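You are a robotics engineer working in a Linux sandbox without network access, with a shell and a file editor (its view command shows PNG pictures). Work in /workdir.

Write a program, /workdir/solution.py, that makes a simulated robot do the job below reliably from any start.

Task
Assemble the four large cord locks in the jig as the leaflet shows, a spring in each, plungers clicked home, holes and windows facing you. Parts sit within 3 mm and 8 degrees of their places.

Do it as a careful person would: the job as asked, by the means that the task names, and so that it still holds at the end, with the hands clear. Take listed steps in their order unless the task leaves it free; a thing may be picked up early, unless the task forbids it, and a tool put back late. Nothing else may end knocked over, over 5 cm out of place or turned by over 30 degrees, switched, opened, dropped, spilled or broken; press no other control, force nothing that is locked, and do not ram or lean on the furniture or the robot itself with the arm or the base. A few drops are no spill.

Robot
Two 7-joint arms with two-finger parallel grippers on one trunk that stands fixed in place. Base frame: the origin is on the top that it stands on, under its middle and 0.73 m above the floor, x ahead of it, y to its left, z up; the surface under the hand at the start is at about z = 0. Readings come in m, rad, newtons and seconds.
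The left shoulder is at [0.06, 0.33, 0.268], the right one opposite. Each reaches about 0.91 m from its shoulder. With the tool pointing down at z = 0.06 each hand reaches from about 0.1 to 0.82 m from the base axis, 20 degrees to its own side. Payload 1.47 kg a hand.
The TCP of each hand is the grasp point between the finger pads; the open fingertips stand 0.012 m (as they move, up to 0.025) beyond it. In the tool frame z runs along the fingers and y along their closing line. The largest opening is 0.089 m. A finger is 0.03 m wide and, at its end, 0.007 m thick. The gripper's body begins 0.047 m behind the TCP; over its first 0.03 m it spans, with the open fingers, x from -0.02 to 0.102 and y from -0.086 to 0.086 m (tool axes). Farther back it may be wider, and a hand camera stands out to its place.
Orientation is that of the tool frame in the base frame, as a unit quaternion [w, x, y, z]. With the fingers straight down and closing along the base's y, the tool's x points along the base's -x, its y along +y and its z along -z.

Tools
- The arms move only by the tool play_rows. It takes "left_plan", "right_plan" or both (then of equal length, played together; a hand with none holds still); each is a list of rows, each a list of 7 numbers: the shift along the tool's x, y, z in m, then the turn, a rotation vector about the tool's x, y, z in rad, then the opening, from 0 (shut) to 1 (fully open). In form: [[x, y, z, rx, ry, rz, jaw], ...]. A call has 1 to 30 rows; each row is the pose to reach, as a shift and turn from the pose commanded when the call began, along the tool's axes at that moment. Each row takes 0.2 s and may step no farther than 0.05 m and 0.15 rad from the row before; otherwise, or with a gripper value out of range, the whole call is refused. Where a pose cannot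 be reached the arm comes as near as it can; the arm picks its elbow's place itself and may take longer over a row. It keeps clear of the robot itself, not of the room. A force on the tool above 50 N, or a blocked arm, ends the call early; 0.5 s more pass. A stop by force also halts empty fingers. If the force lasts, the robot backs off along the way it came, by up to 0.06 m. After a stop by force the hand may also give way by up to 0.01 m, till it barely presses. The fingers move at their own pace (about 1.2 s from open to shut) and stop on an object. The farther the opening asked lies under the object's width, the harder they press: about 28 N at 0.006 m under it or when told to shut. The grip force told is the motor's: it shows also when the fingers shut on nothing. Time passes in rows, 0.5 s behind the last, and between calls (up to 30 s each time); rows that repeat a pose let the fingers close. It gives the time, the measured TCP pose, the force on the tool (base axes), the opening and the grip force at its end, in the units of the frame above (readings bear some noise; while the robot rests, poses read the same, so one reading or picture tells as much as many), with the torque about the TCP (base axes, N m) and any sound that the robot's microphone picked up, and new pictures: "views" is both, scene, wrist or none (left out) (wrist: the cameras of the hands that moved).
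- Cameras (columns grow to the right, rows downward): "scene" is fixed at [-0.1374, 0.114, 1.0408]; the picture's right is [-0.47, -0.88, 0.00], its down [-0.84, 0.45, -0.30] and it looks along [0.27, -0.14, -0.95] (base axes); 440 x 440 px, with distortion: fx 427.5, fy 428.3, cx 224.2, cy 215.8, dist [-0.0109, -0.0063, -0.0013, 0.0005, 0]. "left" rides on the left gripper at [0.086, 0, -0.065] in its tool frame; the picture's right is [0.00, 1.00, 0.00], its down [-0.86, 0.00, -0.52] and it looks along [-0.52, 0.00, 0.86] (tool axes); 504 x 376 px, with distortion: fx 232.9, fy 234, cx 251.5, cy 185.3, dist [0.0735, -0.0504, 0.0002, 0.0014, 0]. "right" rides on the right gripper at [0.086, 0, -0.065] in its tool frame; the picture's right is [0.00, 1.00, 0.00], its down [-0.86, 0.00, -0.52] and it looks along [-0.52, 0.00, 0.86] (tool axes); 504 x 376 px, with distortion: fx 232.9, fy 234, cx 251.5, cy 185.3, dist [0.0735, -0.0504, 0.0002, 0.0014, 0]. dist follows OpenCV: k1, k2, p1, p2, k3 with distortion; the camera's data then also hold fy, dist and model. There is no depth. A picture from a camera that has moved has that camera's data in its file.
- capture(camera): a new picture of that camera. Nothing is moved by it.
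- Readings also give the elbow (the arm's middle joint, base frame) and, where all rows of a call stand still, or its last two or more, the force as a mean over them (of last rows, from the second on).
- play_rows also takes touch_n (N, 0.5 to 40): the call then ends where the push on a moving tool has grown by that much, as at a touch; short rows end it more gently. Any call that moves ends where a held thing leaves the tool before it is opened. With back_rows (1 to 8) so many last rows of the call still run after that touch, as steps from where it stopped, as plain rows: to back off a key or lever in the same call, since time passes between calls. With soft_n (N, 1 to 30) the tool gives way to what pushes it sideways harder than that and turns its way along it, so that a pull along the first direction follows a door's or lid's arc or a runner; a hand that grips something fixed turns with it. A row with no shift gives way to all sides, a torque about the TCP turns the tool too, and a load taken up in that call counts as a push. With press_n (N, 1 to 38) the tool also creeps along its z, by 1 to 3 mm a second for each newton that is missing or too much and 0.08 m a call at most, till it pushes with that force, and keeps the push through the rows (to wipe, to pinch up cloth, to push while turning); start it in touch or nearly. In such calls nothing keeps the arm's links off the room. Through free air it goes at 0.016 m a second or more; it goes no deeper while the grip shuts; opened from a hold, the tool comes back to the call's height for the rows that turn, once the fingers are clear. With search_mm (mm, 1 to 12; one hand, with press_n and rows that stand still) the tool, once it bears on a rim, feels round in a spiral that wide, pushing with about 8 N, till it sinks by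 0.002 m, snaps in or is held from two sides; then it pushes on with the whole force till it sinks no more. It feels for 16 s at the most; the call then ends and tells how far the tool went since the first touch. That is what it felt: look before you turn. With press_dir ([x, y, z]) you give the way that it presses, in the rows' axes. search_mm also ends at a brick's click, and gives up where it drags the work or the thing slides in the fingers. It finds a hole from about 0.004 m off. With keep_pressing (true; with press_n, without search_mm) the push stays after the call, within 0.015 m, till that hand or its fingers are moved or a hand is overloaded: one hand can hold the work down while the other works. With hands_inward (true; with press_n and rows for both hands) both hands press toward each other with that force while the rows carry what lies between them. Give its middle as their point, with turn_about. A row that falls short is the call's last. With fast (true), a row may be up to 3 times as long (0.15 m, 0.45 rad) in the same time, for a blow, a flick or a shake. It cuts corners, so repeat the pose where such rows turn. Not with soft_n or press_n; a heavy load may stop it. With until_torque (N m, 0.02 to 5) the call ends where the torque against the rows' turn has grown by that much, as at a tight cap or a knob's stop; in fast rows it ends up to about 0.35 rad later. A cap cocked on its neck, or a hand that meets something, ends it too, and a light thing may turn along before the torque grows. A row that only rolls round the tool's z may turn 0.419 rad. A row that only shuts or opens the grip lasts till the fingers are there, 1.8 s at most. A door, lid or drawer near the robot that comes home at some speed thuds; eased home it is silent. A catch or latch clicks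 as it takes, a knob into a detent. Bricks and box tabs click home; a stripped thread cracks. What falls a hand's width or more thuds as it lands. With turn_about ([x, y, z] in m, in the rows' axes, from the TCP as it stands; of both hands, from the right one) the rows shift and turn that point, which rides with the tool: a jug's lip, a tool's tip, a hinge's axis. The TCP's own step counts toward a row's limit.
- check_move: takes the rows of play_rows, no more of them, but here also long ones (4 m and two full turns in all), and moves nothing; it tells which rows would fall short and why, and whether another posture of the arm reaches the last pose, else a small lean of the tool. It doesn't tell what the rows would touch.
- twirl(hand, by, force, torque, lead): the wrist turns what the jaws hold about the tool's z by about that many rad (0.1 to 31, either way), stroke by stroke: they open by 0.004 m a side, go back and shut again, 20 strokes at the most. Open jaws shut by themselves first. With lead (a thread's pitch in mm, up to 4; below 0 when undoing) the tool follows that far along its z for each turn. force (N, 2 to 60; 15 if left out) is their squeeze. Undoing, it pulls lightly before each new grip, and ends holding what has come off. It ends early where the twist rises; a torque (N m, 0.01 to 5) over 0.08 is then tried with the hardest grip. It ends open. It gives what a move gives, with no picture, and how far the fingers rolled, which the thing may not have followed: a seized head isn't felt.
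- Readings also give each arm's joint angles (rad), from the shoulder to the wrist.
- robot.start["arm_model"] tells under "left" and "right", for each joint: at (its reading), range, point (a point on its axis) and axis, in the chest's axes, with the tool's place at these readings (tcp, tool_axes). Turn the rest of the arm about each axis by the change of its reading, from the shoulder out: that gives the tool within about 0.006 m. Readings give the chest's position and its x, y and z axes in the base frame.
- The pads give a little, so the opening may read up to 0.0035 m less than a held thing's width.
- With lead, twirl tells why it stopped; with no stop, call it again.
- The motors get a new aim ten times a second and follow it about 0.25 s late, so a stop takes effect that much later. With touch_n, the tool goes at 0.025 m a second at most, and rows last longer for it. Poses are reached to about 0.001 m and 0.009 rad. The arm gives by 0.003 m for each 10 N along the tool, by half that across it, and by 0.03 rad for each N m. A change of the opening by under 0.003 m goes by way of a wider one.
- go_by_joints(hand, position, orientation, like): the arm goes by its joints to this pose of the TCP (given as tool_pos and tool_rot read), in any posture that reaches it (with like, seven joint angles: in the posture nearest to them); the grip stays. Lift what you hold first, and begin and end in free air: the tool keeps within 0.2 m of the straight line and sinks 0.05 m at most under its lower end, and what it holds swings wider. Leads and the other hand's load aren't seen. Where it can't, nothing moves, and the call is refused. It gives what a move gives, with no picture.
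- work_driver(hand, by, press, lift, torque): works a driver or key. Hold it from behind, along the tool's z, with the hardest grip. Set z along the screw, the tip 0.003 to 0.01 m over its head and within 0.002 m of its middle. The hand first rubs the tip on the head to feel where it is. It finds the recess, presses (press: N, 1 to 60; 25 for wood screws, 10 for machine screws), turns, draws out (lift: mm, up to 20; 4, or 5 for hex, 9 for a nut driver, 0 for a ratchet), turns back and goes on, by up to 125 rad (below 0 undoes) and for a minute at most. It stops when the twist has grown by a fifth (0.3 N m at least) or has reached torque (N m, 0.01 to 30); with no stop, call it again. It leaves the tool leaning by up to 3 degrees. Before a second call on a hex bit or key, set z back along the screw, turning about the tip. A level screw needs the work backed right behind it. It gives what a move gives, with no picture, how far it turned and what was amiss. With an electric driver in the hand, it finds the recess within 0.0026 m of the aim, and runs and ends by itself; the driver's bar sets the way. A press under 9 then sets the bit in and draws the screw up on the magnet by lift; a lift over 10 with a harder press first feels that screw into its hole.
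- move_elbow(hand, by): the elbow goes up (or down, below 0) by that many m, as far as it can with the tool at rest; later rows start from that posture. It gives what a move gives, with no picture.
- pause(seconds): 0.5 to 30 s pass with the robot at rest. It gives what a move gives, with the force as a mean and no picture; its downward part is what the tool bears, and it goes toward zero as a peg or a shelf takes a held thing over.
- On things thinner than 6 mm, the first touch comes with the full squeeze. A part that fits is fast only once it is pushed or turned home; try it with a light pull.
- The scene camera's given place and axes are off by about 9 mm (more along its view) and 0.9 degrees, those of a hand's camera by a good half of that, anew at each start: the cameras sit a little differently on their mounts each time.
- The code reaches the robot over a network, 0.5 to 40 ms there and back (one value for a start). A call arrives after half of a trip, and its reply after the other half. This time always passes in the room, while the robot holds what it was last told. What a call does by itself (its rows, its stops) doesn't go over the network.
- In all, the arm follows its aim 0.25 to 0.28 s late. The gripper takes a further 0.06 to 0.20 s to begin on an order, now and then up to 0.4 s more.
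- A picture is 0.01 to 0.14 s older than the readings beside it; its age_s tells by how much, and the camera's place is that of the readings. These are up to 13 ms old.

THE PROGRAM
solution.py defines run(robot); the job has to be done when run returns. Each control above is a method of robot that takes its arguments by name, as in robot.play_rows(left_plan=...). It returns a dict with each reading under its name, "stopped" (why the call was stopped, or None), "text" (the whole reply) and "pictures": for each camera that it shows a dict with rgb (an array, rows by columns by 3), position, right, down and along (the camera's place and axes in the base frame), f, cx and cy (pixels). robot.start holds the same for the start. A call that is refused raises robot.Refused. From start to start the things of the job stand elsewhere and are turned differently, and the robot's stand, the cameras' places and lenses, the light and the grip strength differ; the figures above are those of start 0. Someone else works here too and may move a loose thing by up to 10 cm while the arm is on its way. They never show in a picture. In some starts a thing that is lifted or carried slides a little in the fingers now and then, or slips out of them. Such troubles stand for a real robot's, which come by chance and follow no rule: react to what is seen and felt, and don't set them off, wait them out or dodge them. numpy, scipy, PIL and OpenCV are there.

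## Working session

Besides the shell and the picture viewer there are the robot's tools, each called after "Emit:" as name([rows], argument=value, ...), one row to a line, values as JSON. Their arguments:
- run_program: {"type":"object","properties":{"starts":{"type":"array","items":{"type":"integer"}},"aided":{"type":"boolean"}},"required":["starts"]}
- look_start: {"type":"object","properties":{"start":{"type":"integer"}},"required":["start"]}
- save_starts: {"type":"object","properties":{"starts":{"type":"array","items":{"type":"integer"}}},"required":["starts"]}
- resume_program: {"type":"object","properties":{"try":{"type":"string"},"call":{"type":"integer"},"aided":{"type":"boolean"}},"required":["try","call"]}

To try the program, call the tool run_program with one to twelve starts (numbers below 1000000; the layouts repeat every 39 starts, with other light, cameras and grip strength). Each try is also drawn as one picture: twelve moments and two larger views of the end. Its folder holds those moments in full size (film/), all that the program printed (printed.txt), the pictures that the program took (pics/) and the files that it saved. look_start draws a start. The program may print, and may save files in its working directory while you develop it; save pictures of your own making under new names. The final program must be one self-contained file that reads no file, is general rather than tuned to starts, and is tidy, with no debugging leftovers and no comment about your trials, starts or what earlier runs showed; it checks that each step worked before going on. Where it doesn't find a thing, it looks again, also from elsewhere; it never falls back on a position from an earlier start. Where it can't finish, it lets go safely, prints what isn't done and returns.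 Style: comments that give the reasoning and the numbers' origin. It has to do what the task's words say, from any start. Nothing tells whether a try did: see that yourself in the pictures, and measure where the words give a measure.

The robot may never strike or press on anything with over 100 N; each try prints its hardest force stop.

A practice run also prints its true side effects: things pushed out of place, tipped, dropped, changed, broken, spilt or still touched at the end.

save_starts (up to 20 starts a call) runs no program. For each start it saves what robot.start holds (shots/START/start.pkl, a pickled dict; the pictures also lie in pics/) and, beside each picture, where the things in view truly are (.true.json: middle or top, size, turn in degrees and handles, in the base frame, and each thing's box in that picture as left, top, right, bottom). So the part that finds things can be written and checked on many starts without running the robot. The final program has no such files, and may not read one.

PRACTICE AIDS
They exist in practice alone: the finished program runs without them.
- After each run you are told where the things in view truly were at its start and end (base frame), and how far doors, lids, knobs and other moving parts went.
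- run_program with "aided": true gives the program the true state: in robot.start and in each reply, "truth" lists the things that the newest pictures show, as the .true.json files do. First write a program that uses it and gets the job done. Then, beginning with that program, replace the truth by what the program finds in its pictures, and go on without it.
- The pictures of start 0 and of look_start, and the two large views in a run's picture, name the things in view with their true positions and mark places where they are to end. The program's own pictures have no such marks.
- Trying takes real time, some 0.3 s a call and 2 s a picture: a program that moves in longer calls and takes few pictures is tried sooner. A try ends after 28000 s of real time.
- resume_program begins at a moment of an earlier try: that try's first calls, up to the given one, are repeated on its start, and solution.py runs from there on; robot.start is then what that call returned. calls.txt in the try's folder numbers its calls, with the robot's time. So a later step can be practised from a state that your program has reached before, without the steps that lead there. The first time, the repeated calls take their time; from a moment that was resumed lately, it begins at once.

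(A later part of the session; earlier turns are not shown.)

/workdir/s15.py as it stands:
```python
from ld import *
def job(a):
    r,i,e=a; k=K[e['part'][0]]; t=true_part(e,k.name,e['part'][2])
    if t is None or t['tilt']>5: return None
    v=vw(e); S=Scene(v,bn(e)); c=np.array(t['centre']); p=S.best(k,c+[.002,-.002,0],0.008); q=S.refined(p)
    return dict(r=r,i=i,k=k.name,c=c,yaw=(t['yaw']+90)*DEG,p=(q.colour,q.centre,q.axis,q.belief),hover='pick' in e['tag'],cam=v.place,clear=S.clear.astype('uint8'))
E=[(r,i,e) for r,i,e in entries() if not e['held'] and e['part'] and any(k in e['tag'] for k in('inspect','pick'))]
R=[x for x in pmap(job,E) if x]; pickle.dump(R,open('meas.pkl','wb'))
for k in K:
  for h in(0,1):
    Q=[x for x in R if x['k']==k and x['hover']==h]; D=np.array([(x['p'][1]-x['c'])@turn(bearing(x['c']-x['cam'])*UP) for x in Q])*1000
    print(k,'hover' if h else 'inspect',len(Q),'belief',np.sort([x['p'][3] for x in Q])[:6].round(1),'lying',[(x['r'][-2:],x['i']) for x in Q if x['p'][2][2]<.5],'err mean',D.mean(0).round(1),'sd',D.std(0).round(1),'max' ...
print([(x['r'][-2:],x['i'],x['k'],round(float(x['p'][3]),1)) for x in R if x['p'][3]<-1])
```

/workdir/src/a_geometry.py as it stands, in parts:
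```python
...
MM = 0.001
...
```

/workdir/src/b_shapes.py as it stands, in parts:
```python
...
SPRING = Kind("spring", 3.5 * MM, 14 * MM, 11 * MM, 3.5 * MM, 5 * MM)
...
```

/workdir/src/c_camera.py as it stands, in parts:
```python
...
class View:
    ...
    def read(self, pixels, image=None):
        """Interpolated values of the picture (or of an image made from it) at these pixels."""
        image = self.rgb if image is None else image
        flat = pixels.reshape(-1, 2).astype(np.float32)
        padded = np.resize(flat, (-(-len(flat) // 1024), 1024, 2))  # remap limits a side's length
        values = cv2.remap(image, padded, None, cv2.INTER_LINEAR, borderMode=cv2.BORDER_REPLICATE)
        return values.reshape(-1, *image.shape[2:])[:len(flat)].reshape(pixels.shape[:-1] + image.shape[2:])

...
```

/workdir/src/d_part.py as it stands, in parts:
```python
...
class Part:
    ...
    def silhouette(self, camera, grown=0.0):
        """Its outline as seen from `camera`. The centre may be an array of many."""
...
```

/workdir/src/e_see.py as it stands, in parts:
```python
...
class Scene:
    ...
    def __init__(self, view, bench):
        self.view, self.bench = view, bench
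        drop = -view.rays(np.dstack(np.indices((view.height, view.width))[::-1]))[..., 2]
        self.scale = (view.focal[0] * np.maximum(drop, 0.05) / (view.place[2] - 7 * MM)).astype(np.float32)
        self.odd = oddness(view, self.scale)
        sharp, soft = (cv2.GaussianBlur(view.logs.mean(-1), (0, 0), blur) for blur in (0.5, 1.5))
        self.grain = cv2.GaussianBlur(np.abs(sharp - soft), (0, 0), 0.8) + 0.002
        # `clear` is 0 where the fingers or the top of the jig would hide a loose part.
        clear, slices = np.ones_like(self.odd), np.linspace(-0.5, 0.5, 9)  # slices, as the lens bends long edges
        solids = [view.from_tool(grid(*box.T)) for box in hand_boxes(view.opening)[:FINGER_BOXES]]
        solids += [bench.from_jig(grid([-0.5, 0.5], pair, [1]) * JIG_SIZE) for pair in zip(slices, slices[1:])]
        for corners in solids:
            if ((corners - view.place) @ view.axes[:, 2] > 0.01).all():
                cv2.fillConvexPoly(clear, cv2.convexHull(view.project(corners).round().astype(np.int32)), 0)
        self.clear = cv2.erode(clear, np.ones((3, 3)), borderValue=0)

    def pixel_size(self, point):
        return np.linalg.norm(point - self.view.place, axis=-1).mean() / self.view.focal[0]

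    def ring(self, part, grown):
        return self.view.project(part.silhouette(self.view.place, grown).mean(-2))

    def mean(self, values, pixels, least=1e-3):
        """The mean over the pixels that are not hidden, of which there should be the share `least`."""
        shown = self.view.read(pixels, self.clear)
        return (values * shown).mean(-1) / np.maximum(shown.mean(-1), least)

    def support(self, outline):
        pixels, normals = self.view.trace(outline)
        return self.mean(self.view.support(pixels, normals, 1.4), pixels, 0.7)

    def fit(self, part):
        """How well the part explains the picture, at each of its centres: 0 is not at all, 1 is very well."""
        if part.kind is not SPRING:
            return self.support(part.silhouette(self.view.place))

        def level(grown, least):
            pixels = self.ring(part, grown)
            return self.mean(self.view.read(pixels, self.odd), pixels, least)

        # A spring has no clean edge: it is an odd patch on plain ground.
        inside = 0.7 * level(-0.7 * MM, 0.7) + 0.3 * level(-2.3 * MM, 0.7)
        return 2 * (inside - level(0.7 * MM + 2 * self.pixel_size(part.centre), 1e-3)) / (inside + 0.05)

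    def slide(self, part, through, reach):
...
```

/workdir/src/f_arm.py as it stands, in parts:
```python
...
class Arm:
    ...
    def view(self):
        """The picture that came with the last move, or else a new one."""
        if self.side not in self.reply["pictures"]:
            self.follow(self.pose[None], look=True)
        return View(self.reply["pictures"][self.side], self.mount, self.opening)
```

View /workdir/v/a.png

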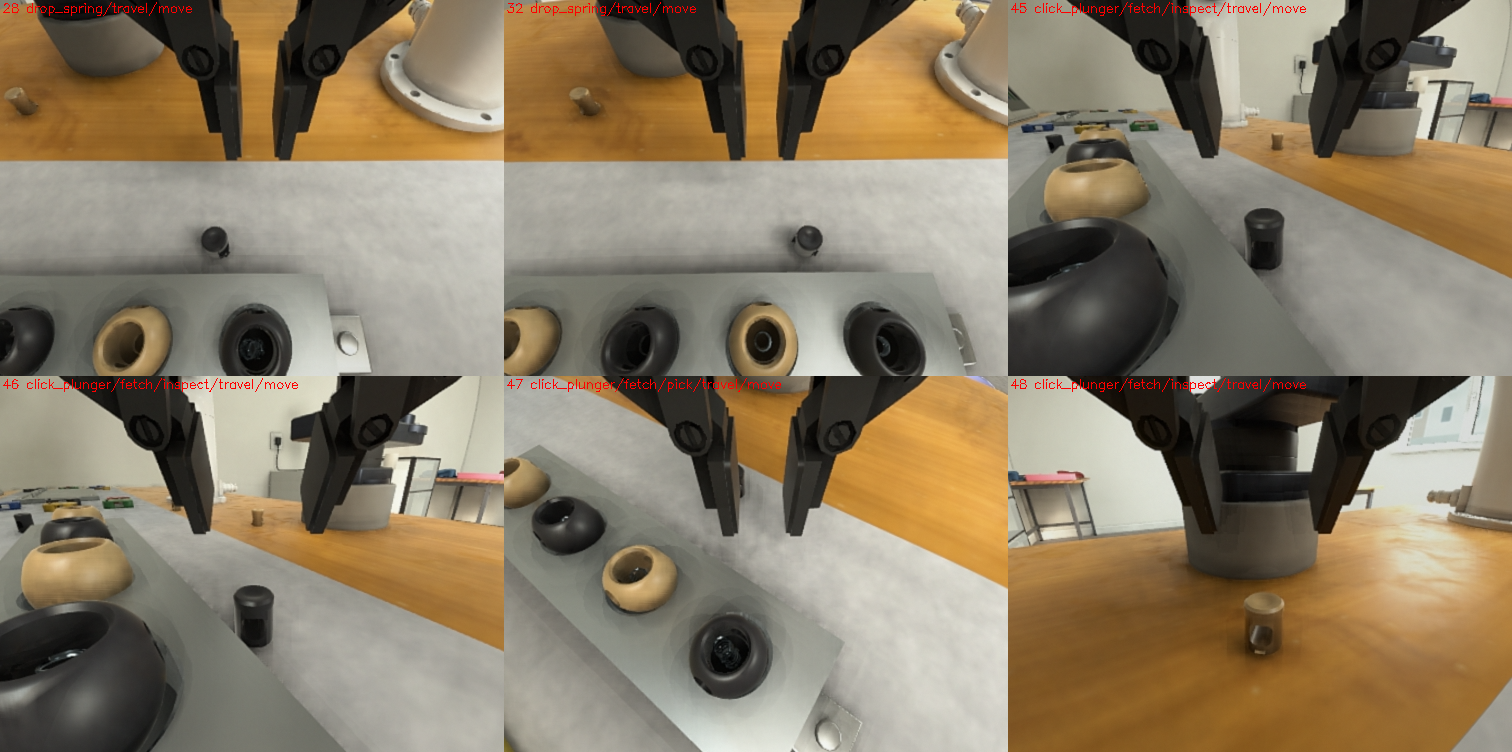

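```bash
cd /workdir; grep -h "left the tool" -B1 -A2 runs/01*/printed.txt | cut -c1-260 | head -20
python - <<'E'
import re
s=open('src/e_see.py').read()
s=s.replace('''        # `clear` is 0 where''','''        corners = np.maximum(cv2.cornerMinEigenVal(sharp, 3), 0) ** 0.25
        self.busy = corners / (cv2.dilate(cv2.GaussianBlur(corners, (0, 0), 1.5), np.ones((21, 21))) + 0.05)
        # `clear` is 0 where''')
s=s.replace('''        if part.kind is not SPRING:
            return self.support(part.silhouette(self.view.place))

        def level(grown, least):
            pixels = self.ring(part, grown)
            return self.mean(self.view.read(pixels, self.odd), pixels, least)

        # A spring has no clean edge: it is an odd patch on plain ground.
        inside = 0.7 * level(-0.7 * MM, 0.7) + 0.3 * level(-2.3 * MM, 0.7)
        return 2 * (inside - level(0.7 * MM + 2 * self.pixel_size(part.centre), 1e-3)) / (inside + 0.05)
''','''        edges = self.support(part.silhouette(self.view.place))
        if part.kind is not SPRING:
            return edges

        def level(grown, least):
            pixels = self.ring(part, grown)
            return self.mean(self.view.read(pixels, self.busy), pixels, least)

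        # A spring has no clean edge: it is mainly a busy patch on plain ground.
        inside = 0.7 * level(-0.7 * MM, 0.7) + 0.3 * level(-2.3 * MM, 0.7)
        return edges + 2 * (inside - level(0.7 * MM + 2 * self.pixel_size(part.centre), 1e-3))
''')
open('src/e_see.py','w').write(s)
E
time python s15.py; cat s6.py s7.py
```

```text
80 [198+1.4] seat_shell/fetch/pick/close_on/set_jaw t158 l 1 [ 82.2 551.2  31. ] [-129.9   -0. ] o 0.0267 F [-0.2, -0.1, -0.1] 
82 [199+6.0] seat_shell/bring_over/travel/move t162 l 29 [222.7 466.   88.7] [-157.9    0.3] o 0.0235 F [0.6, 0.5, -0.7] {'stopped': 'stopped in row 15 (left hand): the held thing left the tool; the commanded pose is now the'}
     #23 spring [0.207, 0.455, 0.007] y124 t0 tool[-17.8   4.1  81.7] held[ 1.   0.  19.9]
setback: the left arm was stopped on its way
shell inspect 41 belief [-0.1  0.3  1.6  2.9  3.2  3.2] lying [] err mean [ 1.9  0.1 -0. ] sd [1.2 0.8 0. ] max [6.3 1.8 0. ]
shell hover 38 belief [4.9 5.  5.7 7.7 8.7 9.3] lying [] err mean [ 0.8  0.1 -0. ] sd [1.  0.6 0. ] max [2.7 1.7 0. ]
spring inspect 25 belief [-0.4 -0.3 -0.2  1.9  3.   3.1] lying [] err mean [ 0.1 -0.1 -0. ] sd [1.1 0.8 0. ] max [2.5 1.5 0. ]
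spring hover 21 belief [-0.   0.7  0.7  0.8  1.3  1.5] lying [] err mean [-0.5  0.2  0. ] sd [0.9 0.8 0. ] max [2.2 1.6 0. ]
plunger inspect 38 belief [-0.9  2.6  3.8  5.   5.6  6.4] lying [] err mean [ 1.3  0.3 -0.5] sd [0.9 0.7 0. ] max [3.  1.8 0.5]
plunger hover 17 belief [1.2 6.4 6.4 7.2 7.3 7.6] lying [] err mean [-0.   0.3 -0.5] sd [0.8 0.8 0. ] max [1.8 1.7 0.5]
[]
from ld import *
def job(a):
    r,i,e=a; v=vw(e); t=time.time(); S=Scene(v,bn(e)); P=S.parts(); dt=time.time()-t; rows=[]; used=set()
    for t in locks(e['pic']):
        c=np.array(t['centre']); k=K[t['name'].split()[-1]]; tp=Part(k,None,c)
        if c[2]>0.016: continue
        m=[p for p in P if S.covers(tp,p.centre)]; used|=set(map(id,m))
        if S.shows(tp) or m:
            p=max(m,key=lambda p:p.belief) if m else None; f=None
            if p and k is not SPRING:
                inner=np.concatenate([S.ring(p,-s*p.kind.radius) for s in(.2,.4,.6)]); f=np.r_[np.median(v.read(inner,v.logs),axis=0),np.median(v.read(S.ring(p,.005),v.logs),axis=0),np.percentile(v.read(inner,v.logs),75,axis=0)]
            rows.append(dict(r=r,i=i,k=k.name,c=c,d=np.linalg.norm(c-v.place),p=p and (p.kind.name,p.colour,p.centre,p.axis,p.belief),f=f,tilt=t['tilt'],tag=e['tag']))
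    return rows,[(r,i,p.kind.name,p.centre,p.belief) for p in P if id(p) not in used],dt
E=[(r,i,e) for r,i,e in entries() if not e['held'] and any(k in e['tag'] for k in('locate','somewhere','inspect','pick'))][::int(sys.argv[1])]
R=pmap(job,E); pickle.dump(R,open('sight.pkl','wb'))
from ld import *
from collections import Counter
R=pickle.load(open('sight.pkl','rb')); rows=sum([x[0] for x in R],[]); FP=sum([x[1] for x in R],[]); print(len(R),'pics',np.mean([x[2] for x in R]))
for k in K:
    Q=[x for x in rows if x['k']==k]
    print(k,len(Q),dict(Counter('none' if not x['p'] else x['p'][0] if x['p'][0]!=k else ('lying' if x['p'][3][2]<.5 else 'weak' if x['p'][4]<0 else 'ok') for x in Q)),
      'err',np.percentile([level_distance(x['c'],x['p'][2])*1000 for x in Q if x['p'] and x['p'][0]==k],[50,90,99]).round(1),'FP>',[(f,sum(int(x[4]>f) for x in FP if x[2]==k)) for f in(-4,-2,0,2)])
E={(r,i):e for r,i,e in entries()}
B=[x for x in rows if not x['p'] or x['p'][0]!=x['k'] or x['p'][3][2]<.5]; B.sort(key=lambda x:x['d'])
mont([label(crop(vw(E[x['r'],x['i']]),x['c'],0.03,140,0.8),f"{x['r'][-2:]} {x['i']} {x['d']*1000:.0f} "+(f"{x['p'][0][:2]}{'UL'[int(x['p'][3][2]<.5)]}{x['p'][4]:.0f}" if x['p'] else '')) for x in B[:48]],'v/a.png',12)
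# colour
for k in('shell','plunger'):
    Q=[x for x in rows if x['k']==k and x['p'] and x['p'][0]==k]; X=np.array([x['f'] for x in Q])
    y=np.array([np.median([q['f'][0]-q['f'][2]+.25*(q['f'][1]-q['f'][4]) for q in Q if q['r']==x['r'] and level_distance(q['c'],x['c'])<.003])>.1 for x in Q])
    for nm,z in(('rb',X[:,0]-X[:,2]),('.15',X[:,0]-X[:,2]+.15*(X[:,1]-X[:,4])),('.25',X[:,0]-X[:,2]+.25*(X[:,1]-X[:,4])),('.4',X[:,0]-X[:,2]+.4*(X[:,1]-X[:,4])),('hi.25',X[:,6]-X[:,8]+.25*(X[:,7]-X[:,4]))):
        print(k,nm,'black top',np.sort(z[~y])[-4:].round(2),'beige low',np.sort(z[y])[:4].round(2))
real	1m35.282s
user	2m5.234s
sys	0m11.431s
```

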